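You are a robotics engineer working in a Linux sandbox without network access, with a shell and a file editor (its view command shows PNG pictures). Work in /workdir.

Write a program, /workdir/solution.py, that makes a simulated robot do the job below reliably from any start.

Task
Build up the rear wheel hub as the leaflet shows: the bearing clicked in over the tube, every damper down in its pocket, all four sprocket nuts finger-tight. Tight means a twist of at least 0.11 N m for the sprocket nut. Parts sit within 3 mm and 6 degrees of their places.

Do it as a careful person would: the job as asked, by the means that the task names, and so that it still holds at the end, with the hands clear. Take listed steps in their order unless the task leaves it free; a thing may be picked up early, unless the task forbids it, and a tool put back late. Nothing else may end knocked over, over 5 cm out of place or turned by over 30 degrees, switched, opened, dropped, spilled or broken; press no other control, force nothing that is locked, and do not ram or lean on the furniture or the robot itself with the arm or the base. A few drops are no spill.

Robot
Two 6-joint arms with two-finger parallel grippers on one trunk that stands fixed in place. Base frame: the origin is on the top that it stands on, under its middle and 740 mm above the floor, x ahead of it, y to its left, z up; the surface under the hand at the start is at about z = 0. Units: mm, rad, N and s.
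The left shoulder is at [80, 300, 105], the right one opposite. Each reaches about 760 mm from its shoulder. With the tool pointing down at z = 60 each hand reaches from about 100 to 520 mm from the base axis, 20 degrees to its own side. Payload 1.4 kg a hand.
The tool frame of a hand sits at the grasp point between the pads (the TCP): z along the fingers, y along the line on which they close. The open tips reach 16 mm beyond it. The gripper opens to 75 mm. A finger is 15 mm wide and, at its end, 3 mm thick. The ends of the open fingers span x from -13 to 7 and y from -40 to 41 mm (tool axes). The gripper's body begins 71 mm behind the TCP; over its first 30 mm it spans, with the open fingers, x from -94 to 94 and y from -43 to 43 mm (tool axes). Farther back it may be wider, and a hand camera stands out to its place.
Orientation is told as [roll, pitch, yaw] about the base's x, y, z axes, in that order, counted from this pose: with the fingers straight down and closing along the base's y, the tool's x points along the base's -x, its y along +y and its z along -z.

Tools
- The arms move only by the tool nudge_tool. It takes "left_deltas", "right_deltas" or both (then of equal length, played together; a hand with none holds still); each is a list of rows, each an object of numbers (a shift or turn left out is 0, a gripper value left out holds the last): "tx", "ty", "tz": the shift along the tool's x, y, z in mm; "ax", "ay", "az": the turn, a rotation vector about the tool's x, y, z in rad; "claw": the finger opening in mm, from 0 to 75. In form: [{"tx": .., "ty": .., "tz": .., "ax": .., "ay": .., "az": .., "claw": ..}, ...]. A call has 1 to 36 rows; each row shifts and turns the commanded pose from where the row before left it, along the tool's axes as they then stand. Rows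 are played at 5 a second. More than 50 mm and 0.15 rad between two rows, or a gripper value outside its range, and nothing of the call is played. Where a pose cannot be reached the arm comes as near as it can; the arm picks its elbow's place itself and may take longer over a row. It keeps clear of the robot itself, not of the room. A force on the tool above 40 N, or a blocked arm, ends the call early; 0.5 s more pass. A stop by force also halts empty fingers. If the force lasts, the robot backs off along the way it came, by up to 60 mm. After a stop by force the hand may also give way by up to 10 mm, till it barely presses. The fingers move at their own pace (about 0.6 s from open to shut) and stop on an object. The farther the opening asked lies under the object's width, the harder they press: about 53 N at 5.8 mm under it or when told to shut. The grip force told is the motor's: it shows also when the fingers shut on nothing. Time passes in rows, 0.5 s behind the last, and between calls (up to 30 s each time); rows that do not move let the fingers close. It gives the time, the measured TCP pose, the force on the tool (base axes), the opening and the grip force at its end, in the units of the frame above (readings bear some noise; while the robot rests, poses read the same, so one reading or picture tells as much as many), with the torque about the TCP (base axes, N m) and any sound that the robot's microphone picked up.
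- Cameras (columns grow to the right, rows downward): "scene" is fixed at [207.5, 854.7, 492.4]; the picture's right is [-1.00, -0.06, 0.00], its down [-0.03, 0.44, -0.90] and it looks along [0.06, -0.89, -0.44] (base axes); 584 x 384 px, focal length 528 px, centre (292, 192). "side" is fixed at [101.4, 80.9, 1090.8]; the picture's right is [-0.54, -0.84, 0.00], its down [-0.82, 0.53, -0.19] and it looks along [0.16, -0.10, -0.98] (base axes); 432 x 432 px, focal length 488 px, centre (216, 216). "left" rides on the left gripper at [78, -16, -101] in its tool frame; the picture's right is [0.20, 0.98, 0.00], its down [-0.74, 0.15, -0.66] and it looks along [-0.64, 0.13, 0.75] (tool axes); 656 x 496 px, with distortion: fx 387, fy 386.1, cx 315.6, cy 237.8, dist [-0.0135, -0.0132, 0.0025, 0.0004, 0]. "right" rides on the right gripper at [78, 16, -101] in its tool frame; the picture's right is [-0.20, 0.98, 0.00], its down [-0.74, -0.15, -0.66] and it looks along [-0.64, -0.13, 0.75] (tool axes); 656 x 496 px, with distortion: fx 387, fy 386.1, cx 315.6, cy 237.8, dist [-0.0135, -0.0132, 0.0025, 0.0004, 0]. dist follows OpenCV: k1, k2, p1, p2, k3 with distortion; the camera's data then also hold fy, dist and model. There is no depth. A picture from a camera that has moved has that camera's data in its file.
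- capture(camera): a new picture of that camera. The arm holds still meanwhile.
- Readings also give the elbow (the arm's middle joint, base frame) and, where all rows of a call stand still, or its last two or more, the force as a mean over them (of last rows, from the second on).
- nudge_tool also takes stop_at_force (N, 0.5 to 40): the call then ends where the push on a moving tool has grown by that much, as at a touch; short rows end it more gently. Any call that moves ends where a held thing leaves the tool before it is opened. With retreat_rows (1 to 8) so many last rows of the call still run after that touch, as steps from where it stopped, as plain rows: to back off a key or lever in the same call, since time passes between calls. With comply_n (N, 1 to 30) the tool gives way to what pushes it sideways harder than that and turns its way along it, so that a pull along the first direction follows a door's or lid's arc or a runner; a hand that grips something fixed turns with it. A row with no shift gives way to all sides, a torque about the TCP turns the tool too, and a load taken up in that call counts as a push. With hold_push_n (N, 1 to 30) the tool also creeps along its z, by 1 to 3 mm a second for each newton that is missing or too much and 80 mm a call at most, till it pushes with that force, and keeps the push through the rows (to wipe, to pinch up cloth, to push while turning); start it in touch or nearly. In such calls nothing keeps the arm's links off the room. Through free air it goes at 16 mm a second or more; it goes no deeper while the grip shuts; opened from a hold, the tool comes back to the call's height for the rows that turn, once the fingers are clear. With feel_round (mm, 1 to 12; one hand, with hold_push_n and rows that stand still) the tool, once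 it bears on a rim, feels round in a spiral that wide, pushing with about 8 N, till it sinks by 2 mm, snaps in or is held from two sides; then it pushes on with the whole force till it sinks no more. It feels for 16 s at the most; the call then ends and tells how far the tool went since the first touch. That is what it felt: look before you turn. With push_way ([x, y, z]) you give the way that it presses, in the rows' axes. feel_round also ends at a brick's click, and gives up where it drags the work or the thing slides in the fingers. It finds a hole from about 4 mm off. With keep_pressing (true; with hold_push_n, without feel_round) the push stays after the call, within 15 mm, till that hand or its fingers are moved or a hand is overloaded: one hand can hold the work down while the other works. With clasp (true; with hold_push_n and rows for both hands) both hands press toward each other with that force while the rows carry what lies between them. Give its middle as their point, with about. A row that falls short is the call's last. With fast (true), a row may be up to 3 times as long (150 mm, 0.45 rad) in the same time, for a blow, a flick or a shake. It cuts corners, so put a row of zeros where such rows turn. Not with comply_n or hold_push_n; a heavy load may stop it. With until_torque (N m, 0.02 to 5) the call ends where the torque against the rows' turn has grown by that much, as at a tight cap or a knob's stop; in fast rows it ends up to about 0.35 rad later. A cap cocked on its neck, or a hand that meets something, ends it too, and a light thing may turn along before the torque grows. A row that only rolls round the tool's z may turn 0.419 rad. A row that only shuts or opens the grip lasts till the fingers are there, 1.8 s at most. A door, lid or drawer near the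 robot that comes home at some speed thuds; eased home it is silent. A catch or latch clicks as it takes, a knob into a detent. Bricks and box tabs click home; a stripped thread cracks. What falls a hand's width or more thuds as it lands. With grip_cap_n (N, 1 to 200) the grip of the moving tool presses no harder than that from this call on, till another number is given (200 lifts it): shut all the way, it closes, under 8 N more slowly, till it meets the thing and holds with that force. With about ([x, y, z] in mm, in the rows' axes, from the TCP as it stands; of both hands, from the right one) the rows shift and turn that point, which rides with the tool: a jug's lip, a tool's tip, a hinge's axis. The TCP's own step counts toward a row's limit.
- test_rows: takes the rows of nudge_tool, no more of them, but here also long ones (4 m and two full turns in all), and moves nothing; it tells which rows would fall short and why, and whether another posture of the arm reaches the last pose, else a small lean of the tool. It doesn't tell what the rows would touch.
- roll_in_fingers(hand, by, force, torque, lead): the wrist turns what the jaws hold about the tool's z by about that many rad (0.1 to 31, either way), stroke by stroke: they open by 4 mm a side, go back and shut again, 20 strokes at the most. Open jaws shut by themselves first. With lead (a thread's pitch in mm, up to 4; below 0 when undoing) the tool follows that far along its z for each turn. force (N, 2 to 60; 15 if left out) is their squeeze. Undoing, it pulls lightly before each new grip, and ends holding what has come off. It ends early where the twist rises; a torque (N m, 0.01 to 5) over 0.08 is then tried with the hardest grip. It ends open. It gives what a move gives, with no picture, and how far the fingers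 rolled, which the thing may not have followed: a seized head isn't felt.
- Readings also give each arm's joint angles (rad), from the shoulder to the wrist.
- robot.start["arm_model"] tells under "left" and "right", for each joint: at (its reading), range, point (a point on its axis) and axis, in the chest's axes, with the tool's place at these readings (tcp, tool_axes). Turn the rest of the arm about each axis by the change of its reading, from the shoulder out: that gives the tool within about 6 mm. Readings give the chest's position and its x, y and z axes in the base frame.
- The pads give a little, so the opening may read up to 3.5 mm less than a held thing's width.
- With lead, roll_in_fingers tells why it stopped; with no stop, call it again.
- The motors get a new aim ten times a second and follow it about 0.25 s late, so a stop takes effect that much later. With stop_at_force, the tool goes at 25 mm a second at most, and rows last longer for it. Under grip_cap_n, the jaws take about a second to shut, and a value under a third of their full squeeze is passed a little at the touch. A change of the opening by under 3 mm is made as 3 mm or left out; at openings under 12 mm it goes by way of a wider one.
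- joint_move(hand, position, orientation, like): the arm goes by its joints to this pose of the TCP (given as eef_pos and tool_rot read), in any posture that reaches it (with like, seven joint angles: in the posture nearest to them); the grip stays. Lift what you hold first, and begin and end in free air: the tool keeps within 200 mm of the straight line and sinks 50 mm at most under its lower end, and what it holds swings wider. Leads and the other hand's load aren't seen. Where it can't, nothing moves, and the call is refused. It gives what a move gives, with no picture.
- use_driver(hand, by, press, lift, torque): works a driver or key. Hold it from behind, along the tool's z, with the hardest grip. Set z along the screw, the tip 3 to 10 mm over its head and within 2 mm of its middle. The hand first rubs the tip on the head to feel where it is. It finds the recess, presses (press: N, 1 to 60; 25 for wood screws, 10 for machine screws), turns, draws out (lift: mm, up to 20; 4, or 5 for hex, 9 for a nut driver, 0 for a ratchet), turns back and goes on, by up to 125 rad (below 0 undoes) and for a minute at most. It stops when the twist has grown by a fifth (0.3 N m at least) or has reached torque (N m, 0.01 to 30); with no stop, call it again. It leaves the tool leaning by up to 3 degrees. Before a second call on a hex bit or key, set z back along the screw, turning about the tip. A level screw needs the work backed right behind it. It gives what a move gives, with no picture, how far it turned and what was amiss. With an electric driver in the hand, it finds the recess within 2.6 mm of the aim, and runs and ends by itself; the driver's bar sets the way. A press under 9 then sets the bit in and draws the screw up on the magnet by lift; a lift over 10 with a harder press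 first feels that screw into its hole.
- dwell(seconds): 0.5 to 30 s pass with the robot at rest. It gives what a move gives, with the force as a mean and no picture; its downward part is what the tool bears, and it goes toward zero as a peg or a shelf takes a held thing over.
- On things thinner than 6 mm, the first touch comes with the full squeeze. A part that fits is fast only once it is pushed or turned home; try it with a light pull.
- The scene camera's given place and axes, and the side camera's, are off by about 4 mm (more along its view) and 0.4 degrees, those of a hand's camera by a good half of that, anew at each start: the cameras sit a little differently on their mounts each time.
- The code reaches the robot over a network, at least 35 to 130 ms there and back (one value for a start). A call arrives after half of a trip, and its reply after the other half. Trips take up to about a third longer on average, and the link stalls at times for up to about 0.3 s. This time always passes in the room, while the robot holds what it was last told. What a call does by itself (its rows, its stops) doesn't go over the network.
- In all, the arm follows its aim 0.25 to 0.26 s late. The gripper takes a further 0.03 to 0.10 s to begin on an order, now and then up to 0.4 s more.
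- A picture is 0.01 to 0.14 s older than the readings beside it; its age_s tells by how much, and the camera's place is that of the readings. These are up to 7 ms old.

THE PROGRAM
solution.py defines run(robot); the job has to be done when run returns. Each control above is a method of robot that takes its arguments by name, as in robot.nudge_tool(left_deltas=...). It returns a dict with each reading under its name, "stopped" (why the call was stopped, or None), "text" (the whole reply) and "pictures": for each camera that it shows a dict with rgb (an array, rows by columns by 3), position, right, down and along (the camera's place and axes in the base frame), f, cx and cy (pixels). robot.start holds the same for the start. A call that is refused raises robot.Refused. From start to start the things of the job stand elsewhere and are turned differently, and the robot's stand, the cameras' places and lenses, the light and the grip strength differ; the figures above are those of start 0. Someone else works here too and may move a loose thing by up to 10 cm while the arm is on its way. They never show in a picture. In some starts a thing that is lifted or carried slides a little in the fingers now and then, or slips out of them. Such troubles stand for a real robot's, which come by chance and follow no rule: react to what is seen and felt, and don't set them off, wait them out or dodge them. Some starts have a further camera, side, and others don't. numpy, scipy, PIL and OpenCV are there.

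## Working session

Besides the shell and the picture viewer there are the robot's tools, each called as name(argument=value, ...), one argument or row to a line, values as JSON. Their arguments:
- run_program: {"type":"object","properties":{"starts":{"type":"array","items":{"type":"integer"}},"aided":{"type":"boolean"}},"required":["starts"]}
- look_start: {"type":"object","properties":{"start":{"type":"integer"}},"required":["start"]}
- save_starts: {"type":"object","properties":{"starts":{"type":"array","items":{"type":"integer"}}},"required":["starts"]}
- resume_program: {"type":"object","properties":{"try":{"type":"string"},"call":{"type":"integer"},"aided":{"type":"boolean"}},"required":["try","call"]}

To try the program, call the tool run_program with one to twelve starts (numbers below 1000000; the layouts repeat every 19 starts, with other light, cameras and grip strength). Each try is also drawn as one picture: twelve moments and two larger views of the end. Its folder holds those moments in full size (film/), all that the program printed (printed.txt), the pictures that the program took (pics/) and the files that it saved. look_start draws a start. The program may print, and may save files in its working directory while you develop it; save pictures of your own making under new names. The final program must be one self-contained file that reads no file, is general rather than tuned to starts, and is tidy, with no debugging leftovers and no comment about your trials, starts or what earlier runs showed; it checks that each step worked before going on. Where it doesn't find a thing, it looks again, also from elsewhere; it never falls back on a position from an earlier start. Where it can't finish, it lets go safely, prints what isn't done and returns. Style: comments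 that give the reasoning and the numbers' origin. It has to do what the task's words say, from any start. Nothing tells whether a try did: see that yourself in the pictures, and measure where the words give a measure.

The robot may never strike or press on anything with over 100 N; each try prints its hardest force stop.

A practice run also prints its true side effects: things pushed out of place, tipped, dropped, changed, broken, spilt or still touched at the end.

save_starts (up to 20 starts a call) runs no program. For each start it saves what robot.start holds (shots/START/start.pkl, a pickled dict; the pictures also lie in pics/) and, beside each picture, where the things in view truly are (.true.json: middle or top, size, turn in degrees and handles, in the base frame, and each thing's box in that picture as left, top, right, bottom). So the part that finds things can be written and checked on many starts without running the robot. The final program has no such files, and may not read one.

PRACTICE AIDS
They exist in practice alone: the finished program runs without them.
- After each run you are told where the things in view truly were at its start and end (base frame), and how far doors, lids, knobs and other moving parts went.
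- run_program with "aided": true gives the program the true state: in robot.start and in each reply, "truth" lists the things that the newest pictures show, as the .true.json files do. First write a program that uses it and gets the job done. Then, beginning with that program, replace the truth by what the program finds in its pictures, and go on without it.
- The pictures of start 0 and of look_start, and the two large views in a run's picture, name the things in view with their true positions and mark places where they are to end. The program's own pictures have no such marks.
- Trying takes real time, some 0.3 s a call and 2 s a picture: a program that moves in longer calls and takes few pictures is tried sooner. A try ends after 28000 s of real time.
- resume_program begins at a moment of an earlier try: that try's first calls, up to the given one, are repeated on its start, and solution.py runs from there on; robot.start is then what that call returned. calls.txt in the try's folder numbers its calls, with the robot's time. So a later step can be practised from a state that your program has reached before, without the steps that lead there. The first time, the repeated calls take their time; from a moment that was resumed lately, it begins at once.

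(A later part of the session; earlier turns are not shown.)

```bash
cd /workdir; ls; wc -l src/*.py
```

```text
ba1.py
ba2.py
ba3.py
base0.py
base1.py
build.py
collect.py
dev
ef.py
em.py
em2.py
exp_cal.py
fg.py
fg2.py
fg3.py
last.sh
lib.py
mont.py
ov.py
pics
runs
sh1.py
sh2.py
shots
solution.py
src
src_035
src_old
start0
sv.py
t1.py
t10.py
t11.py
t12.py
t13.py
t14.py
t15.py
t16.py
t17.py
t18.py
t19.py
t2.py
t20.py
t3.py
t4.py
t5.py
t6.py
t7.py
t8.py
t9.py
tr.py
v
   143 src/10_frames.py
   292 src/20_vision.py
   190 src/30_things.py
   251 src/40_arm.py
   174 src/50_landmarks.py
   205 src/55_parts.py
    86 src/60_room.py
   236 src/65_plans.py
   270 src/70_hands.py
   432 src/80_job.py
  2279 total
```

```bash
cd /workdir; cat src/80_job.py
```

```text
# ---------------------------------------------------------------- the job

ORDER = [TUBE, BEARING] + 4 * [DAMPER] + [CARRIER, SPROCKET] + 4 * [NUT] + [COLLAR]  # as the leaflet numbers them
PITCH = 1.25  # of the M8 studs
NUT_CLEAR, NUT_LIGHT, NUT_FIRM = 21.0, 10.5, 9.0  # openings: 3 mm off its corners, some 20 N on its flats, some 35 N


class Job(Eyes):
    def __init__(self, robot):
        super().__init__(robot)
        self.planner, self.to_do, self.plan = Planner(self.room, self.arms), list(ORDER), None

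    def build(self):
        self.survey(ORDER)
        note("save", self, "survey")
        self.go_on()

    def go_on(self):
        while self.to_do:
            self.mount(self.to_do[0])
            self.to_do.pop(0)
            note("save", self, "left%d" % len(self.to_do))

    def mount(self, kind):
        """Gets one part from the table into its place. After a trouble it goes on from wherever the part then is."""
        self.plan, troubled, failures = None, False, 0
        self.planner.failures.clear()
        for _ in range(16):
            try:
                if troubled:
                    self.recover()
                troubled = False
                if not (self.plan and (self.plan.arm.held or self.plan.part in self.room.assembly)):
                    self.plan, failures = self.choose(kind), 0
                    self.take(self.plan)
                if self.plan.arm.held:
                    self.plan = self.onward(self.plan, failures > 2)
                    if not self.plan.seats:
                        self.put_down(self.plan)
                        continue
                    (self.start_nut if kind is NUT else self.insert)(self.plan)
                (self.screw if kind is NUT else self.secure)(self.plan)
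                return
            except Trouble as trouble:
                note("TROUBLE", trouble)
                troubled, failures = True, failures + 1
                if self.plan:
                    self.planner.failures[self.plan.arm, self.plan.grip] += 1
        raise Stuck("the %s won't get into its place" % kind.name)

    def recover(self):
        """Gets the hands clear, finds out whether they still hold anything, and seeks what was lost."""
        for arm in self.arms:
            if np.abs(arm.goal - own(arm, PARK)).max() < 0.05 and not arm.held:
                continue
            if arm.held:
                arm.set_claw(0)
                if arm.opening < 0.55 * self.plan.grip.width:
                    arm.held.pose = arm.tool @ arm.hold
                    self.lost.append(arm.held)
                    self.room.things.remove(arm.held)
                    arm.held = None
            elif arm.reply[arm.name + "_gripper_force"] > 5:
                arm.set_claw(arm.opening + 10)
            arm.back_off(shift(z=25) @ arm.wanted if arm.held else arm.wanted @ shift(z=-25))
        while self.lost:
            self.seek([self.lost[-1].kind], self.lost[-1].middle)
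            self.lost.pop()

    def give_up(self):
        """Puts down what a hand holds."""
        try:
            self.lost.clear()
            self.recover()
            if self.plan and self.plan.arm.held:
                self.put_down(self.onward(self.plan, True))
        except Trouble as trouble:
            print("could not put the part down:", trouble)

    def finish(self):
        for arm in self.arms:
            try:
                self.park(arm)
            except Trouble as trouble:
                print("could not park:", trouble)

    # ---- choosing

    def choose(self, kind):
        room = self.room
        if not room.loose(kind):
            self.seek([kind])
        if not room.loose(kind):
            # It may have been taken for a part of another kind.
            room.things, self.ghosts = room.besides(*room.loose(*RESTS)), []
            self.seek([one for one in self.to_do if one in RESTS or one is kind])
        if not room.loose(kind):
            raise Stuck("no %s is to be found" % kind.name)
        plan = cheapest(filter(None, (self.planner.direct(part) for part in room.loose(kind))))
        # Beyond this cost a plan is at a joint's limit or within 2 mm of something.
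        if not plan or plan.cost > 11:
            plan = cheapest(filter(None, [plan] + [self.planner.relayed(part) for part in room.loose(kind)]))
        if not plan:
            self.lose(room.loose(kind)[0], "can't be reached as it seems to lie")
        note("PLAN", kind.name, plan.part.middle.round(), int(tilt_of(plan.part.pose) / DEG), plan.arm.name, "lean", round(plan.grip.lean / DEG), "cost", float(plan.cost), plan.seats, apply(plan.end, kind.middle).round())
        return plan

    def onward(self, plan, anew):
        """The plan for the part as the fingers really hold it. anew: it is to be put down and taken again."""
        arm, part = plan.arm, plan.part
        plan = copy.copy(plan)
        nominal, plan.grip, plan.cost = plan.grip, plan.grip.as_held(arm.hold), 0.0
        cost, mouth = self.planner.seating(arm, plan.grip, part) if plan.seats and not anew else (np.inf, None)
        if np.isfinite(cost):
            plan.end = mouth
        else:
            plan = self.planner.putting(part, [plan])
            if not plan:
                raise Trouble("there is no place to put the %s down" % part.kind.name)
        plan.grip = nominal
        note("  onward", plan.seats, float(cost), apply(plan.end, part.kind.middle).round(), int(tilt_of(plan.end) / DEG))
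        return plan

    # ---- taking and putting down

    def take(self, plan):
        arm, grip, part = plan.arm, plan.grip, plan.part
        part.pose = part.pose @ plan.symmetry
        for _ in range(3):
            tool = part.pose @ grip.tool
            hover = arm.joints_for(tool @ shift(z=-HOVER))
            self.travel(arm, hover, OPEN if self.room.clearance(arm, hover, OPEN) > 5 else grip.opening)
            self.see_part(part, arm.look())
            if not np.isfinite(self.planner.taking(arm, grip, part.pose[None], part)[0]):
                raise Trouble("the %s lies otherwise than it seemed" % part.kind.name)
            change = difference(part.pose @ grip.tool, tool)
            if np.linalg.norm(change[:3]) < 15 * DEG and np.linalg.norm(change[3:]) < 10:
                break
        tool = part.pose @ grip.tool
        path = arm.line(tool @ shift(z=-HOVER / 2))
        arm.play(np.vstack([path, path[-1], path[-1]]), {0: grip.opening})
        arm.settle()
        arm.glide(tool, 5.0)
        arm.settle()
        hold = inverse(arm.tool) @ part.pose
        arm.set_claw(0)
        note("  took", part.kind.name, arm.opening, difference(arm.tool, tool) * [57, 57, 57, 1, 1, 1])
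        # The pads give by up to 3.5 mm; a nut held by its corners is 2 mm wider.
        if not -5 < arm.opening - grip.width < 3:
            raise Trouble("the fingers didn't close on the %s as they should" % part.kind.name)
        # Closing centres the part between the fingers.
        arm.held, arm.hold = part, shift(y=place(inverse(grip.tool))[1] - place(hold)[1]) @ hold
        for each in self.arms:
            each.heard_click = False
        arm.back_off(shift(z=10) @ tool @ shift(z=12 - HOVER))
        self.see_held(plan, arm.look())

    def let_go(self, arm, opening):
        arm.held.pose, arm.held = arm.tool @ arm.hold, None
        arm.set_claw(opening)

    def put_down(self, plan):
        arm, part = plan.arm, plan.part
        tool = plan.end @ inverse(arm.hold)
        self.travel(arm, arm.joints_for(shift(z=25) @ tool))
        arm.glide(shift(z=9) @ tool, 8.0)
        arm.take_up_lag()
        # Heights are known to about 2 mm here, and the arm is soft.
        arm.glide(shift(z=-2.5) @ tool, 4.0)
        self.let_go(arm, plan.grip.opening)
        level = apply(plan.end, part.kind.points)[:, 2].min()
        attitude = turn(Z, yaw_of(plan.end)) if tilt_of(plan.end) < 50 * DEG else turn(rotvec(plan.end))
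        part.pose = set_on(part.kind, attitude, *apply(plan.end, part.kind.middle)[:2], level)
        part.flat, part.level = True, part.pose[2, 3]
        arm.back_off(tool @ shift(z=-HOVER))

    # ---- getting a part into its seat

    def tool_over(self, plan, height):
        """The tool's pose that holds the part so high over its mouth."""
        return self.room.base.pose @ shift(z=height) @ plan.end @ inverse(plan.arm.hold)

    def approach(self, plan):
        """Brings the held part to 3 mm over its mouth, by pictures that show both."""
        arm = plan.arm
        self.travel(arm, lifted(arm.joints_for(self.tool_over(plan, OVER_MOUTH)), 0.05))
        for heights in ([OVER_MOUTH, 3.0], None):
            view = arm.look()
            self.see_held(plan, view)
            self.see_base(view)
            arm.take_up_lag()
            if heights:
                arm.play(np.vstack([arm.line(self.tool_over(plan, heights[0])), arm.joints_for(self.tool_over(plan, heights[1]))]))
        note("  trim", arm.trim[3:])

    def peck(self, arm, last, aim, depth):
        """Lifts the part off the last aim, if any, and lowers it to depth below a new one."""
        rise = [] if last is None else [arm.line(shift(z=7) @ last, 5.0), arm.joints_for(shift(z=7) @ aim)]
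        arm.play(np.vstack(rise + [arm.joints_for(shift(z=np.r_[3, 3, np.linspace(0.5, -depth, 4)]) @ aim)]))

    def offset(self, plan, view):
        """The step from the mouth to the held part's foot, while that may be touching."""
        foot = shift(*plan.part.kind.middle[:2])
        base = self.fit_base(view, FLEX * plan.arm.lag)
        return difference(view.tool @ plan.arm.hold @ foot, base @ plan.end @ foot)

    def standing(self, plan):
        """That step, from a new picture."""
        arm, kind, view = plan.arm, plan.part.kind, plan.arm.look()
        self.see_held(plan, view)
        step = self.offset(plan, view)
        if arm.lag > 1.5 and kind in (TUBE, BEARING, COLLAR, NUT) and step[5] > (-4.5 if kind is NUT else -2.6):
            # The picture tells a small part's distance to 2 mm only. But one that is held up stands on the mouth or its chamfer.
            ray = place(plan.part.pose) - place(view.pose)
            fix = ray / ray[2] * (np.clip(step[5], 0 if kind is NUT else -1.5, 0) - step[5])
            arm.hold, step[3:] = inverse(view.tool) @ shift(*fix) @ view.tool @ arm.hold, step[3:] + fix
            note("   by ray", fix)
        note("   stands", step * [57, 57, 57, 1, 1, 1], "lag", float(arm.lag), arm.reply[arm.name + "_contact_force"])
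        if tilt_of(inverse(self.room.base.pose @ plan.end) @ arm.wanted @ arm.hold) > 4.5 * DEG:
            raise Trouble("the %s has tipped in the fingers" % kind.name)
        return step

    def turn_held(self, arm, angles):
        """Turns the held part about its upright middle line, as far as the joints allow."""
        axis = apply(arm.wanted @ arm.hold, arm.held.kind.middle)
        path = arm.joints_for(about(axis, turn(Z, angles)) @ arm.wanted)
        able = joint_room(path) > 0.02
        arm.play(path[able] if able.any() else arm.goal[None])

    def corrected(self, plan, aim, step):
        """The next aim. A fifth of the miss is left, since part of it is chance."""
        kind = plan.part.kind
        yaw = -0.7 * step[2] if kind in (DAMPER, CARRIER, SPROCKET) else 0.0
        rise = self.tool_over(plan, 0)[2, 3] - aim[2, 3]
        return shift(*-0.8 * step[3:5], rise) @ about(apply(aim @ plan.arm.hold, kind.middle), turn(Z, yaw)) @ aim

    def insert(self, plan):
        """Each move ends up to a millimetre off, more than most seats allow. So it pecks, looks and corrects."""
        arm, seat, probe = plan.arm, plan.seat, 5.5
        twist = seat.twist * np.array([1, 2, 3, 2, 1, 0, -1, -2, -3, -2, -1, 0]) / 3
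        self.approach(plan)
        last, aim = None, self.tool_over(plan, 0)
        for _ in range(8):
            self.peck(arm, last, aim, probe)
            step = self.standing(plan)
            for depth, least in ((probe, 2.6), (seat.entry, seat.enough)):
                if depth > probe:
                    arm.glide(shift(z=-depth) @ aim, 3.0)
                    step = self.standing(plan)
                if -step[5] < least and np.linalg.norm(step[3:5]) < 2.5:
                    # Turned to and fro on a rim, a part rolls toward the hole's middle.
                    self.turn_held(arm, twist)
                    step = self.standing(plan)
                if -step[5] < least:
                    break
            else:
                self.join(plan)
                self.let_go(arm, plan.grip.width + 7)
                self.withdraw(arm, seat.entry + OVER_MOUTH)
                return
            last, aim = aim, self.corrected(plan, aim, step)
        raise Trouble("the %s doesn't go in" % plan.part.kind.name)

    def join(self, plan):
        self.room.assembly.append(plan.part)

    def withdraw(self, arm, height):
        arm.back_off(shift(z=height) @ arm.wanted)
        arm.play(arm.filled([lifted(arm.goal, 0.08)] * 3), {0: OPEN})

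    # ---- getting it home

    def secure(self, plan):
        """Sees whether the part has gone home, and presses it there if not."""
        room, part, kind = self.room, plan.part, plan.part.kind
        part.pose, felt = room.base.pose @ shift(z=-plan.seat.depth) @ plan.end, None
        for presses in range(3):
            high, tilt = self.see_seated(plan)
            clicked = any(arm.heard_click for arm in self.arms)
            if kind is BEARING:
                # Before its click it stands 2.2 mm high, so without the sound the picture must be clear about it.
                home = clicked and (high or 0) < 2.5 or presses > 0 and high is not None and high < 0.6
            else:
                home = high is not None and high < 1.8 and tilt < 3.5 * DEG or felt is not None and felt < 1.8
            if home:
                return self.take_as_home(plan)
            if presses == 2 or high is not None and tilt > 7 * DEG:
                break
            felt = self.press(plan, plan.seat.depth - plan.seat.enough if high is None else high)
        room.assembly.remove(part)
        part.flat = False
        raise Trouble("the %s is stuck short of its place" % kind.name)

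    def take_as_home(self, plan):
        room, part, below = self.room, plan.part, self.room.base
        part.pose = below.pose @ shift(z=-plan.seat.depth) @ plan.end
        if part.kind is CARRIER:
            room.base, part.level = part, below.level + place(plan.end)[2] - plan.seat.depth
        elif part.kind is SPROCKET:
            room.things.remove(part)
            room.assembly.remove(part)
            below.kind = WHEEL

    def press(self, plan, high):
        """Pushes on a part's top with the fingertips. Returns how far above home they find it."""
        way = self.planner.pressing(plan)
        if not way:
            raise Trouble("the %s can't be pressed" % plan.part.kind.name)
        arm, tool, over = way.arm, way.end @ way.grip.tool, max(high, 0) + 6
        self.planner.failures[arm, way.grip] += 1
        self.travel(arm, lifted(arm.joints_for(shift(z=over) @ self.room.base.pose @ tool), 0.04), way.grip.opening)
        arm.glide(shift(z=over) @ self.room.base.pose @ tool, 6.0)
        self.see_base(arm.look())
        arm.take_up_lag()
        aim = self.room.base.pose @ tool
        arm.play(arm.joints_for(shift(z=[over, over]) @ aim))
        # Each mm of command beyond the touch adds 1.7 N. The bearing needs about 25 N, the others 13 N at most.
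        for beyond in (12, 15, 18, 21) if plan.part.kind is BEARING else (8,):
            arm.glide(shift(z=-beyond) @ aim, 3.0)
            note("  press", beyond, arm.reply[arm.name + "_contact_force"], arm.heard_click)
            if arm.heard_click:
                break
        view = arm.look()
        # The tips touch some 0.8 mm before their outline does.
        high = place(view.tool)[2] - place(self.fit_base(view, FLEX * arm.lag) @ tool)[2] - 0.8
        note("  felt", float(high), way.arm.name, round(way.grip.lean / DEG))
        self.withdraw(arm, beyond + over)
        return high

    # ---- the nuts

    def start_nut(self, plan):
        """Stands the nut on its stud to within a millimetre, and turns it under a light push till the thread takes it."""
        arm = plan.arm
        self.approach(plan)
        last, aim, depth = None, self.tool_over(plan, 0), plan.seat.entry
        for _ in range(16):
            self.peck(arm, last, aim, depth)
            step = self.standing(plan)
            if arm.lag < 2.5:
                depth = min(depth + 1.5, plan.seat.entry + 3)
            elif np.linalg.norm(step[3:5]) < 0.9:
                self.turn_held(arm, -np.arange(1, 16) * 7 * DEG)
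                # As the thread takes it, it sinks by 2.5 mm; then it stays down under a light pull.
                after = self.offset(plan, arm.look())
                note("   turned", after[3:], "lag", float(arm.lag))
                if after[5] < step[5] - 1.3:
                    arm.glide(shift(z=arm.lag + 6) @ arm.wanted, 4.0)
                    after = self.offset(plan, arm.look())
                    note("   pulled", after[3:], "lag", float(arm.lag))
                    if after[5] < step[5] - 0.8:
                        arm.glide(shift(z=-4) @ arm.wanted, 4.0)
                        self.join(plan)
                        self.let_go(arm, NUT_CLEAR)
                        return
                arm.glide(shift(z=7 - place(arm.wanted)[2] + place(aim)[2]) @ arm.wanted, 5.0)
            last, aim = aim, self.corrected(plan, aim, step)
        raise Trouble("the nut doesn't take the thread")

    def screw(self, plan):
        """Runs the nut down in strokes, fast while it is well above the sprocket, and tightens it."""
        arm, grip, seat, nut = plan.arm, plan.grip, plan.seat, plan.part
        depth = np.clip(place(self.room.base.pose @ plan.end)[2] - place(nut.pose)[2], 2.5, seat.depth)
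        onto = self.room.base.pose @ shift(z=-depth) @ plan.end @ grip.tool
        if np.linalg.norm(place(onto) - place(arm.wanted)) > 14:
            self.travel(arm, lifted(arm.joints_for(shift(z=16) @ onto), 0.03), NUT_CLEAR + 4)
            self.see_base(arm.look())
            onto = self.room.base.pose @ shift(z=-depth) @ plan.end @ grip.tool
            arm.glide(shift(z=14) @ onto)
            arm.glide(onto, 4.0)
        arm.trim, free = np.zeros(6), 0.0
        for _ in range(40):
            seen = self.nut_depth(plan, depth)
            depth = depth if seen is None else seen
            nut.pose = self.room.base.pose @ shift(z=-depth) @ plan.end
            here = nut.pose @ turn(Z, yaw_of(inverse(nut.pose) @ arm.wanted @ inverse(grip.tool)))
            able = able_turns(arm, grip, here, (0, -1), 0.035)
            back, fore = (np.cumprod(way).sum() * TURN_STEPS[1] for way in (able[:0:-1], able[1:]))
            if back + fore < 45 * DEG:
                raise Trouble("there is no room to turn the nut")
            fast = seen is not None and depth + PITCH * (back + fore) / (2 * np.pi) < seat.depth - 0.55

            def turned(angles, lead):
                return arm.joints_for(here @ shift(z=-lead * (angles + back) / (2 * np.pi)) @ turn(Z, -angles) @ grip.tool)

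            backs = np.linspace(0, -back, int(back / 0.4) + 2)[1:]
            claw = NUT_LIGHT if fast else NUT_FIRM
            arm.play(np.vstack([arm.goal, turned(np.r_[backs, -back, -back], 0)]), {0: NUT_CLEAR, len(backs) + 2: claw}, fast=True)
            if arm.opening < claw + 0.9:
                self.room.assembly.remove(nut)
                self.lose(nut, "has come off its stud")
            fores = np.linspace(-back, fore, int((back + fore) / (0.4 if fast else 0.12)) + 2)[1:]
            options = {"fast": True, "until_torque": 0.3} if fast else {"until_torque": 0.15}
            if arm.play(turned(np.r_[fores, fore], PITCH), **options):
                depth, free = depth + PITCH * (back + fore) / (2 * np.pi), arm.twist if fast else free
                note("  stroke", round(back / DEG), round(fore / DEG), fast, arm.opening, arm.twist)
            elif self.tighten(plan, free):
                depth = self.nut_depth(plan, seat.depth - 1)
                arm.set_claw(NUT_CLEAR)
                if depth is not None and depth < seat.depth - 1.5:
                    raise Trouble("the nut jams on its stud")
                nut.pose = self.room.base.pose @ shift(z=-seat.depth) @ plan.end
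                return self.withdraw(arm, 16)
        raise Trouble("the nut doesn't come tight")

    def tighten(self, plan, free):
        """Goes on in small steps, and tells whether the nut is tight. free: the twist that is read while it spins.

        The task asks for 0.11 N m. The wheel starts to turn along on its mat at about 0.3 N m.
        """
        arm, start = plan.arm, self.fit_base(plan.arm.look())
        for _ in range(7):
            axis = place(arm.wanted @ inverse(plan.grip.tool))
            path = arm.joints_for(about(axis, turn(Z, [-0.06, -0.06])) @ arm.wanted)
            if joint_room(path).min() < 0.0:
                return False
            arm.play(path)
            twist, along = arm.twist - free, -yaw_of(inverse(start) @ self.fit_base(arm.look()))
            note("  tighten", arm.twist, "free", free, "along", float(along / DEG), arm.opening)
            if twist > 0.26 or twist > 0.16 and along > 1.5 * DEG or along > 5 * DEG:
                return True
        return False


def run(robot):
    job = Job(robot)
    try:
        job.build()
    except (Stuck, Trouble) as trouble:
        job.give_up()
        print("stopped: %s. Not done: %s." % (trouble, ", ".join(kind.name for kind in job.to_do)))
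    job.finish()
```

```bash
cd /workdir; cat src/10_frames.py src/20_vision.py
```

```text
import copy
from collections import Counter

import cv2
import numpy as np
from scipy.spatial import ConvexHull
from scipy.spatial.transform import Rotation

X, Y, Z = np.eye(3)
DEG = np.pi / 180


# ---------------------------------------------------------------- poses
# A pose is a 4 x 4 matrix in mm. All of these also take stacks of them.

def shift(x=0.0, y=0.0, z=0.0):
    x, y, z = np.broadcast_arrays(x, y, z)
    pose = np.zeros(x.shape + (4, 4)) + np.eye(4)
    pose[..., :3, 3] = np.stack([x, y, z], -1)
    return pose


def turn(axis, angle=1.0):
    """The turn by the rotation vector axis * angle."""
    vector = np.asarray(axis, float) * np.asarray(angle, float)[..., None]
    pose = np.zeros(vector.shape[:-1] + (4, 4)) + np.eye(4)
    pose[..., :3, :3] = Rotation.from_rotvec(vector.reshape(-1, 3)).as_matrix().reshape(vector.shape + (3,))
    return pose


def inverse(pose):
    back = np.zeros_like(pose) + np.eye(4)
    back[..., :3, :3] = np.swapaxes(pose[..., :3, :3], -1, -2)
    back[..., :3, 3] = -np.einsum("...ij,...i->...j", pose[..., :3, :3], pose[..., :3, 3])
    return back


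def apply(pose, points):
    points = np.asarray(points, float)
    if pose.ndim == 2:
        return points @ pose[:3, :3].T + pose[:3, 3]
    return points @ np.swapaxes(pose[..., :3, :3], -1, -2) + pose[..., None, :3, 3]


def place(pose):
    return pose[..., :3, 3]


def rotvec(pose):
    matrices = pose[..., :3, :3]
    return Rotation.from_matrix(matrices.reshape(-1, 3, 3)).as_rotvec().reshape(matrices.shape[:-1])


def rigid(pose):
    """The pose rid of rounding errors, which would grow threefold with each use of inverse in a loop."""
    return shift(*place(pose)) @ turn(rotvec(pose))


def moved(pose, step):
    """The pose turned about its own origin by step[:3] and shifted by step[3:], both in world axes."""
    result = turn(step[:3]) @ pose
    result[:3, 3] = place(pose) + step[3:]
    return result


def about(point, turning):
    """A turn about the origin, made about a point instead."""
    return shift(*point) @ turning @ shift(*-point)


def difference(pose, other):
    """The step that moves other to pose."""
    return np.concatenate([rotvec(pose @ inverse(other)), place(pose) - place(other)], -1)


def unit(vectors):
    return vectors / (np.linalg.norm(vectors, axis=-1, keepdims=True) + 1e-12)


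def tilt_of(pose):
    return np.arccos(np.clip(pose[..., 2, 2], -1, 1))


def yaw_of(pose):
    return np.arctan2(pose[..., 1, 0] - pose[..., 0, 1], pose[..., 0, 0] + pose[..., 1, 1])


def wrap(angle, period=2 * np.pi):
    return (angle + period / 2) % period - period / 2


# ---------------------------------------------------------------- kinematics
# Lengths and limits are those of robot.start["arm_model"]. Six angles serve both arms:
# base yaw, shoulder, elbow, wrist pitch, wrist sway (0 = straight) and roll.

UPPER_ARM, FOREARM, FOREARM_BEND, WRIST_LINK = 264.0, 252.24, 0.2402, 74.1
SHOULDER_OUT, WRIST_TO_TCP = 20.0, np.array([44.0, 0.0, 166.2])
LOWER = np.array([-2.58, -1.535, 0.42, -1.535, -1.535, -2.059])  # the elbow is kept from stretching out
UPPER = np.array([2.58, 2.059, 3.054, 1.535, 1.535, 2.059])
TOOL_DOWN = np.diag([-1.0, 1.0, -1.0, 1.0])


def arm_base(side):
    return np.array([60.0, 300.0 * side, 105.0])


def arm_points(side, q):
    """The shoulder, the elbow, the wrist's pitch joint and the wrist's middle."""
    upper, fore, wrist = q[..., 1], q[..., 1] + q[..., 2] - FOREARM_BEND, q[..., 1:4].sum(-1)
    angles = np.stack([0 * upper + np.pi / 2, upper, fore, wrist], -1)
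    lengths = np.array([SHOULDER_OUT, UPPER_ARM, FOREARM, WRIST_LINK])
    out, up = np.cumsum(lengths * np.sin(angles), -1), np.cumsum(lengths * np.cos(angles), -1)
    return arm_base(side) + np.stack([out * np.cos(q[..., :1]), out * np.sin(q[..., :1]), up], -1)


def forward(side, q):
    pose = turn(Z, q[..., 0]) @ turn(Y, q[..., 1:4].sum(-1) - np.pi) @ turn(X, q[..., 4]) @ turn(Z, q[..., 5])
    pose = pose @ TOOL_DOWN
    pose[..., :3, 3] = arm_points(side, q)[..., 3, :] + pose[..., :3, :3] @ WRIST_TO_TCP
    return pose


def backward(side, pose):
    """The joint angles for a tool pose. Out of reach the elbow comes out stretched, which LOWER rules out."""
    wrist = place(pose) - pose[..., :3, :3] @ WRIST_TO_TCP - arm_base(side)
    yaw = np.arctan2(wrist[..., 1], wrist[..., 0])
    rest = turn(Z, -yaw) @ pose @ TOOL_DOWN
    sway = -np.arcsin(np.clip(rest[..., 1, 2], -1, 1))
    pitch = np.arctan2(rest[..., 0, 2], rest[..., 2, 2]) + np.pi
    roll = np.arctan2(rest[..., 1, 0], rest[..., 1, 1])
    out = np.hypot(wrist[..., 0], wrist[..., 1]) - SHOULDER_OUT - WRIST_LINK * np.sin(pitch)
    up = wrist[..., 2] - WRIST_LINK * np.cos(pitch)
    bend = np.arccos(np.clip((out ** 2 + up ** 2 - UPPER_ARM ** 2 - FOREARM ** 2) / (2 * UPPER_ARM * FOREARM), -1, 1))
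    shoulder = np.arctan2(out, up) - np.arctan2(FOREARM * np.sin(bend), UPPER_ARM + FOREARM * np.cos(bend))
    elbow = bend + FOREARM_BEND
    return np.stack([yaw, shoulder, elbow, pitch - shoulder - elbow, sway, roll], -1)


def joint_room(q):
    """How far the nearest joint is from its limit, in rad; below zero the pose can't be reached."""
    return np.minimum(q - LOWER, UPPER - q).min(-1)


# ---------------------------------------------------------------- solids and edges

class Solid:
    """A convex solid, held as the planes of its corners' hull."""

    def __init__(self, corners):
        self.corners = np.asarray(corners, float)
        planes = np.unique(ConvexHull(self.corners).equations.round(4), axis=0)
        self.normals, self.offsets = planes[:, :3], planes[:, 3]
        self.middle = (self.corners.min(0) + self.corners.max(0)) / 2
        self.radius = np.linalg.norm(self.corners - self.middle, axis=1).max()

    def distance(self, points):
        """Signed, and too small rather than too large near the solid's edges."""
        return (points @ self.normals.T + self.offsets).max(-1)

    def crossed(self, eye, points, grown=0.0, beyond=False):
        """Whether the sight line to each point (or on beyond it) passes through the solid."""
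        start = self.normals @ eye + self.offsets - grown
        rate = (points - eye) @ self.normals.T
        along = -start / np.where(np.abs(rate) < 1e-9, 1e-9, rate)
        enters = np.where(rate < 0, along, 0).max(-1)
        leaves = np.where(rate >= 0, along, np.inf).min(-1)
        return enters < (leaves if beyond else np.minimum(leaves, 1))


class Ring:
    """A round wall about the z axis. It serves as a Solid does, for eyes that look down on it."""

    def __init__(self, inner, outer, bottom, top):
        self.inner, self.outer, self.bottom, self.top = inner, outer, bottom, top
        self.corners = np.vstack([ring_points(outer, z, 24) for z in (bottom, top)])
        self.middle, self.radius = np.array([0, 0, (bottom + top) / 2]), np.hypot(outer, (top - bottom) / 2)

    def distance(self, points):
        radius, z = np.linalg.norm(points[..., :2], axis=-1), points[..., 2]
        return np.maximum(np.maximum(self.inner - radius, radius - self.outer), np.maximum(self.bottom - z, z - self.top))

    def crossed(self, eye, points, grown=0.0, beyond=False):
        flat, down = (points - eye)[..., :2], np.minimum(points[..., 2] - eye[2], -1e-6)
        first, last = np.maximum((self.top + grown - eye[2]) / down, 0), (self.bottom - eye[2]) / down
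        last = last if beyond else np.minimum(last, 1)
        nearest = np.clip(-(flat @ eye[:2]) / ((flat ** 2).sum(-1) + 1e-9), first, last)
        radii = np.linalg.norm(eye[:2] + np.stack([first, last, nearest])[..., None] * flat, axis=-1)
        return (first < last) & (radii.max(0) > self.inner - grown) & (radii.min(0) < self.outer + grown)


class Plate:
    """A round plate with round holes (x, y, radius), for telling what it hides."""

    def __init__(self, radius, thickness, holes):
        self.radius, self.thickness, self.holes = radius, thickness, np.array(holes)

    def crossed(self, eye, points, grown=0.0, beyond=False):
        rays = points - eye
        along = np.stack([(z - eye[2]) / np.minimum(rays[..., 2], -1e-6) for z in (0, self.thickness)])
        at = eye[:2] + along[..., None] * rays[..., :2]
        through = (np.linalg.norm(at[..., None, :] - self.holes[:, :2], axis=-1) < self.holes[:, 2] - grown).all(0).any(-1)
        return (np.linalg.norm(at, axis=-1) < self.radius + grown).any(0) & ~through & (beyond | (along[0] < 1.01))


def covers(solids, eye, points, grown=0.0, beyond=False):
    hit = np.zeros(points.shape[:-1], bool)
    for solid in solids:
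        hit |= solid.crossed(eye, points, grown, beyond)
    return hit


def ring_points(radius, z, count, phase=0.0):
    angles = phase + np.arange(count) * 2 * np.pi / count
    return np.stack([radius * np.cos(angles), radius * np.sin(angles), np.full(count, float(z))], 1)


def drum(radius, bottom, top, sides=20, centre=(0, 0)):
    return Solid(np.vstack([ring_points(radius, bottom, sides), ring_points(radius, top, sides)]) + [*centre[:2], 0])


def block(low, high):
    return Solid([[x, y, z] for x in (low[0], high[0]) for y in (low[1], high[1]) for z in (low[2], high[2])])


# An edge is an array of samples: point (3), tangent (3), and the way to its brighter side (3, or zeros).

def circle(radius, z, count, brighter=0, centre=(0, 0)):
    """brighter: +1 if the outside is brighter, -1 if the inside is."""
    out = ring_points(1.0, 0, count, np.pi / count)
    return np.hstack([radius * out + [*centre[:2], z], np.cross(Z, out), brighter * out])


def line(start, end, count, brighter=(0, 0, 0)):
    start, end = np.asarray(start, float), np.asarray(end, float)
    points = start + (end - start) * ((np.arange(count) + 0.5) / count)[:, None]
    return np.hstack([points, np.tile([*unit(end - start), *brighter], (count, 1))])


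def outline(corners, spacing, closed=True):
    ends = list(corners[1:]) + ([corners[0]] if closed else [])
    return np.vstack([line(a, b, max(1, round(np.linalg.norm(np.subtract(b, a)) / spacing)))
                      for a, b in zip(corners, ends)])


def carried(pose, edges):
    return np.hstack([apply(pose, edges[:, :3]), edges[:, 3:6] @ pose[:3, :3].T, edges[:, 6:] @ pose[:3, :3].T])


def fourfold(edges, phase=0.0):
    return np.vstack([carried(turn(Z, phase + k * np.pi / 2), edges) for k in range(4)])


class Shape:
    """What a thing looks like, in its own frame: its edges, and the solids that hide some of them.

    flank: radius, bottom and top of a round side, whose outline depends on the eye.
    dark:  the thing is black, so that only its outline shows, and that as a step up in brightness.
    inner: edges of a dark thing that show none the less.
    """

    def __init__(self, edges, solids=(), flank=None, dark=False, inner=()):
        self.edges, self.solids, self.flank, self.dark = np.vstack(edges), list(solids), flank, dark
        self.inner = np.vstack(inner) if len(inner) else np.zeros((0, 9))
        self.round = np.abs((self.edges[:, :2] * self.edges[:, 3:5]).sum(1)).max() < 1e-6

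    def seen_from(self, eye):
        edges = self.edges
        if self.flank and np.hypot(*eye[:2]) > 1.5 * self.flank[0]:
            radius, bottom, top = self.flank
            bearing, half = np.arctan2(eye[1], eye[0]), np.arccos(radius / np.hypot(*eye[:2]))
            feet = [radius * np.array([np.cos(a), np.sin(a)]) for a in (bearing - half, bearing + half)]
            count = int((top - bottom) / 2 * np.hypot(*eye[:2]) / np.linalg.norm(eye)) + 1
            edges = np.vstack([edges] + [line([*foot, bottom], [*foot, top], count) for foot in feet])
        if self.dark:
            across = unit(np.cross(edges[:, 3:6], edges[:, :3] - eye))
            left, right = (covers(self.solids, eye, edges[:, :3] + way * across, beyond=True) for way in (0.35, -0.35))
            edges = np.hstack([edges[:, :6], across * np.where(left, -1, 1)[:, None]])[left != right]
            return np.vstack([edges, self.inner[~covers(self.solids, eye, self.inner[:, :3], -0.15)]])
        return edges[~covers(self.solids, eye, edges[:, :3], -0.15)]


# ---------------------------------------------------------------- pictures

def camera_pose(picture):
    pose = shift(*picture["position"])
    pose[:3, :3] = Rotation.from_matrix(np.array([picture[k] for k in ("right", "down", "along")]).T).as_matrix()
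    return pose


class View:
    """A picture, the pose of its camera, and what is known to stand in the way: (solids, pose) pairs."""

    def __init__(self, picture, pose, screens=()):
        self.rgb, self.pose, self.screens = picture["rgb"], pose, list(screens)
        self.focal = np.array([picture["f"], picture.get("fy", picture["f"])])
        self.centre = np.array([picture["cx"], picture["cy"]])
        self.distortion = np.array(picture.get("dist", np.zeros(5)), float)
        # The square root evens out the contrast of edges in light and in shade.
        self.tone = cv2.GaussianBlur(np.sqrt(self.rgb.astype(np.float32) / 255 + 0.01), (0, 0), 0.8)
        self.slopes = [cv2.Sobel(self.tone, -1, *order) / 8 for order in ((1, 0), (0, 1))]
        self.faint = max(0.006, 2.5 * float(np.median(np.linalg.norm(self.slopes[0][::4, ::4], axis=2))))

    def pixels(self, points):
        local = apply(inverse(self.pose), points)
        x, y = np.moveaxis(np.clip(local[..., :2] / np.maximum(local[..., 2:], 1), -1.6, 1.6), -1, 0)
        k1, k2, p1, p2, k3 = self.distortion
        r2 = x * x + y * y
        radial = 1 + r2 * (k1 + r2 * (k2 + r2 * k3))
        bent = [x * radial + 2 * p1 * x * y + p2 * (r2 + 2 * x * x), y * radial + p1 * (r2 + 2 * y * y) + 2 * p2 * x * y]
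        return np.stack(bent, -1) * self.focal + self.centre

    def rays(self, pixels):
        matrix = np.array([[self.focal[0], 0, self.centre[0]], [0, self.focal[1], self.centre[1]], [0, 0, 1]])
        flat = cv2.undistortPoints(np.asarray(pixels, float).reshape(-1, 1, 2), matrix, self.distortion)[:, 0]
        return np.c_[flat, np.ones(len(flat))] @ self.pose[:3, :3].T

    def on_level(self, pixels, z):
        rays = self.rays(pixels)
        return place(self.pose) + rays * ((z - self.pose[2, 3]) / np.minimum(rays[:, 2], -1e-3))[:, None]

    def framed(self, pixels):
        # The gripper's body fills the picture's lowest fifth.
        height, width = self.rgb.shape[:2]
        return (pixels > 3).all(-1) & (pixels[..., 0] < width - 4) & (pixels[..., 1] < 0.77 * height)

    def shows(self, points, grown=0.8, beyond=False):
        eye = place(self.pose)
        clear = self.framed(self.pixels(points)) & ((points - eye) @ self.pose[:3, 2] > 30)
        for solids, pose in self.screens:
            back = inverse(pose)
            clear &= ~covers(solids, apply(back, eye), apply(back, points), grown, beyond)
        return clear

    def sample(self, image, pixels):
        rows = pixels.reshape(-1, pixels.shape[-2], 2).astype(np.float32)
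        return cv2.remap(image, rows, None, cv2.INTER_LINEAR).reshape(*pixels.shape[:-1], -1)

    def edges_of(self, shape, pose):
        """The shape's edge samples that this view should show, in the shape's frame."""
        edges = shape.seen_from(apply(inverse(pose), place(self.pose)))
        return edges[self.shows(apply(pose, edges[:, :3]))]

    def trace(self, edges):
        """Pixels, normals and polarity (1: brighter along the normal, 0: not known) of edge samples."""
        pixels = self.pixels(edges[:, :3])
        normals = unit(self.pixels(edges[:, :3] + 0.1 * edges[:, 3:6]) - pixels)[:, ::-1] * [-1, 1]
        side = ((self.pixels(edges[:, :3] + 0.1 * edges[:, 6:]) - pixels) * normals).sum(1)
        return pixels, normals * np.where(side < 0, -1, 1)[:, None], np.abs(side) > 1e-6

    def contrast(self, pixels, normals, polar):
        """The slope of the picture across each edge sample at several pixels: (samples, pixels)."""
        slope = sum(self.sample(self.slopes[k], pixels) * normals[:, None, k:k + 1] for k in (0, 1))
        return np.linalg.norm(slope, axis=2) * (~polar[:, None] | (slope.sum(2) > 0))

    def match(self, edges, reach):
        """Seeks each sample's edge along its normal: (found pixels, normals, whether found)."""
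        pixels, normals, polar = self.trace(edges)
        steps = np.arange(-reach - 1, reach + 1.01, 0.5)
        slope = self.contrast(pixels[:, None] + normals[:, None] * steps[:, None], normals, polar)
        peaks = (slope[:, 1:-1] >= slope[:, :-2]) & (slope[:, 1:-1] > slope[:, 2:])
        merit = np.sqrt(slope[:, 1:-1]) * peaks * np.exp(-(steps[1:-1] / reach) ** 2)
        best, rows = merit.argmax(1) + 1, np.arange(len(edges))
        before, top, after = (slope[rows, best + k] for k in (-1, 0, 1))
        offset = steps[best] + 0.25 * (before - after) / np.minimum(before - 2 * top + after, -1e-9)
        return pixels + normals * offset[:, None], normals, (merit.max(1) > 0) & (top > self.faint)

    def slide(self, edges, reach, stride=1.0):
        """Slides the edges' picture over the view: (best mean contrast from 0 to 1, its shift in pixels)."""
        pixels, normals, polar = self.trace(edges)
        steps = np.arange(-reach, reach + 0.01, stride)
        shifts = np.stack(np.meshgrid(steps, steps), -1).reshape(-1, 2)
        slope = self.contrast(pixels[:, None] + shifts, normals, polar)
        merit = (slope / (slope + 3 * self.faint)).mean(0)
        return merit.max(), shifts[merit.argmax()]


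class Fit:
    """A shape's pose refined until its edges lie on those of one or more views.

    spread: how far the pose may lie from expected, as a 6 x 6 covariance or as six deviations
    (turns about, then shifts along the world's axes). reaches: the search width of each round, in pixels.
    Afterwards share is the part of the expected edge samples that were found within a pixel.
    """

    def __init__(self, shape, pose, views, spread, reaches=(5, 3, 2, 2), expected=None):
        spread = np.asarray(spread, float)
        prior = np.linalg.inv(spread) if spread.ndim == 2 else np.diag(spread ** -2.0)
        expected = pose if expected is None else expected
        self.shape, self.pose, self.share, self.count, self.information = shape, pose, 0.0, 0, np.zeros((6, 6))
        for reach in reaches:
            matches, wanted = [], 0
            for view in views:
                edges = view.edges_of(shape, self.pose)
                wanted += len(edges)
                if len(edges):
                    pixels, normals, found = view.match(carried(self.pose, edges), reach)
                    matches.append((view, edges[found, :3], pixels[found], normals[found]))
            if sum(len(match[1]) for match in matches) < 6:
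                self.share, self.count = 0.0, 0
                return
            for _ in range(3):
                errors, rates = map(np.concatenate, zip(*(self.linearised(*match) for match in matches)))
                # Cauchy weights. Neighbouring samples err alike, so each counts as good to 1 px only.
                weights = 1 / (1 + (errors / max(0.5, reach / 4)) ** 2)
                self.information = rates.T @ (rates * weights[:, None])
                pull = rates.T @ (weights * errors) + prior @ difference(self.pose, expected)
                self.pose = moved(self.pose, -np.linalg.solve(self.information + prior, pull))
            if shape.round:
                self.pose = self.pose @ turn(Z, -yaw_of(inverse(expected) @ self.pose))
            self.count = float(np.exp(-errors ** 2).sum())
            self.share = self.count / wanted

    def linearised(self, view, points, pixels, normals):
        points = apply(self.pose, points)
        local = apply(inverse(view.pose), points)
        gain = normals * view.focal / local[:, 2:]
        rate = np.c_[gain, -(gain * local[:, :2]).sum(1) / local[:, 2]] @ view.pose[:3, :3].T
        return ((view.pixels(points) - pixels) * normals).sum(1), np.c_[np.cross(points - place(self.pose), rate), rate]


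def slid(shape, pose, view, reach, stride=1.0, level=True):
    """The pose shifted to where the shape's edges suit the view best: (merit, pose).

    It is shifted along its own level, or else square to the line of sight.
    """
    edges = carried(pose, view.edges_of(shape, pose))
    if len(edges) < 8:
        return 0.0, pose
    merit, by = view.slide(edges, reach, stride)
    middle, eye = edges[:, :3].mean(0), place(view.pose)
    pixel = view.pixels(middle) + by
    there = view.on_level(pixel, middle[2])[0] if level else eye + unit(view.rays(pixel)[0]) * np.linalg.norm(middle - eye)
    return merit, shift(*(there - middle)) @ pose
```

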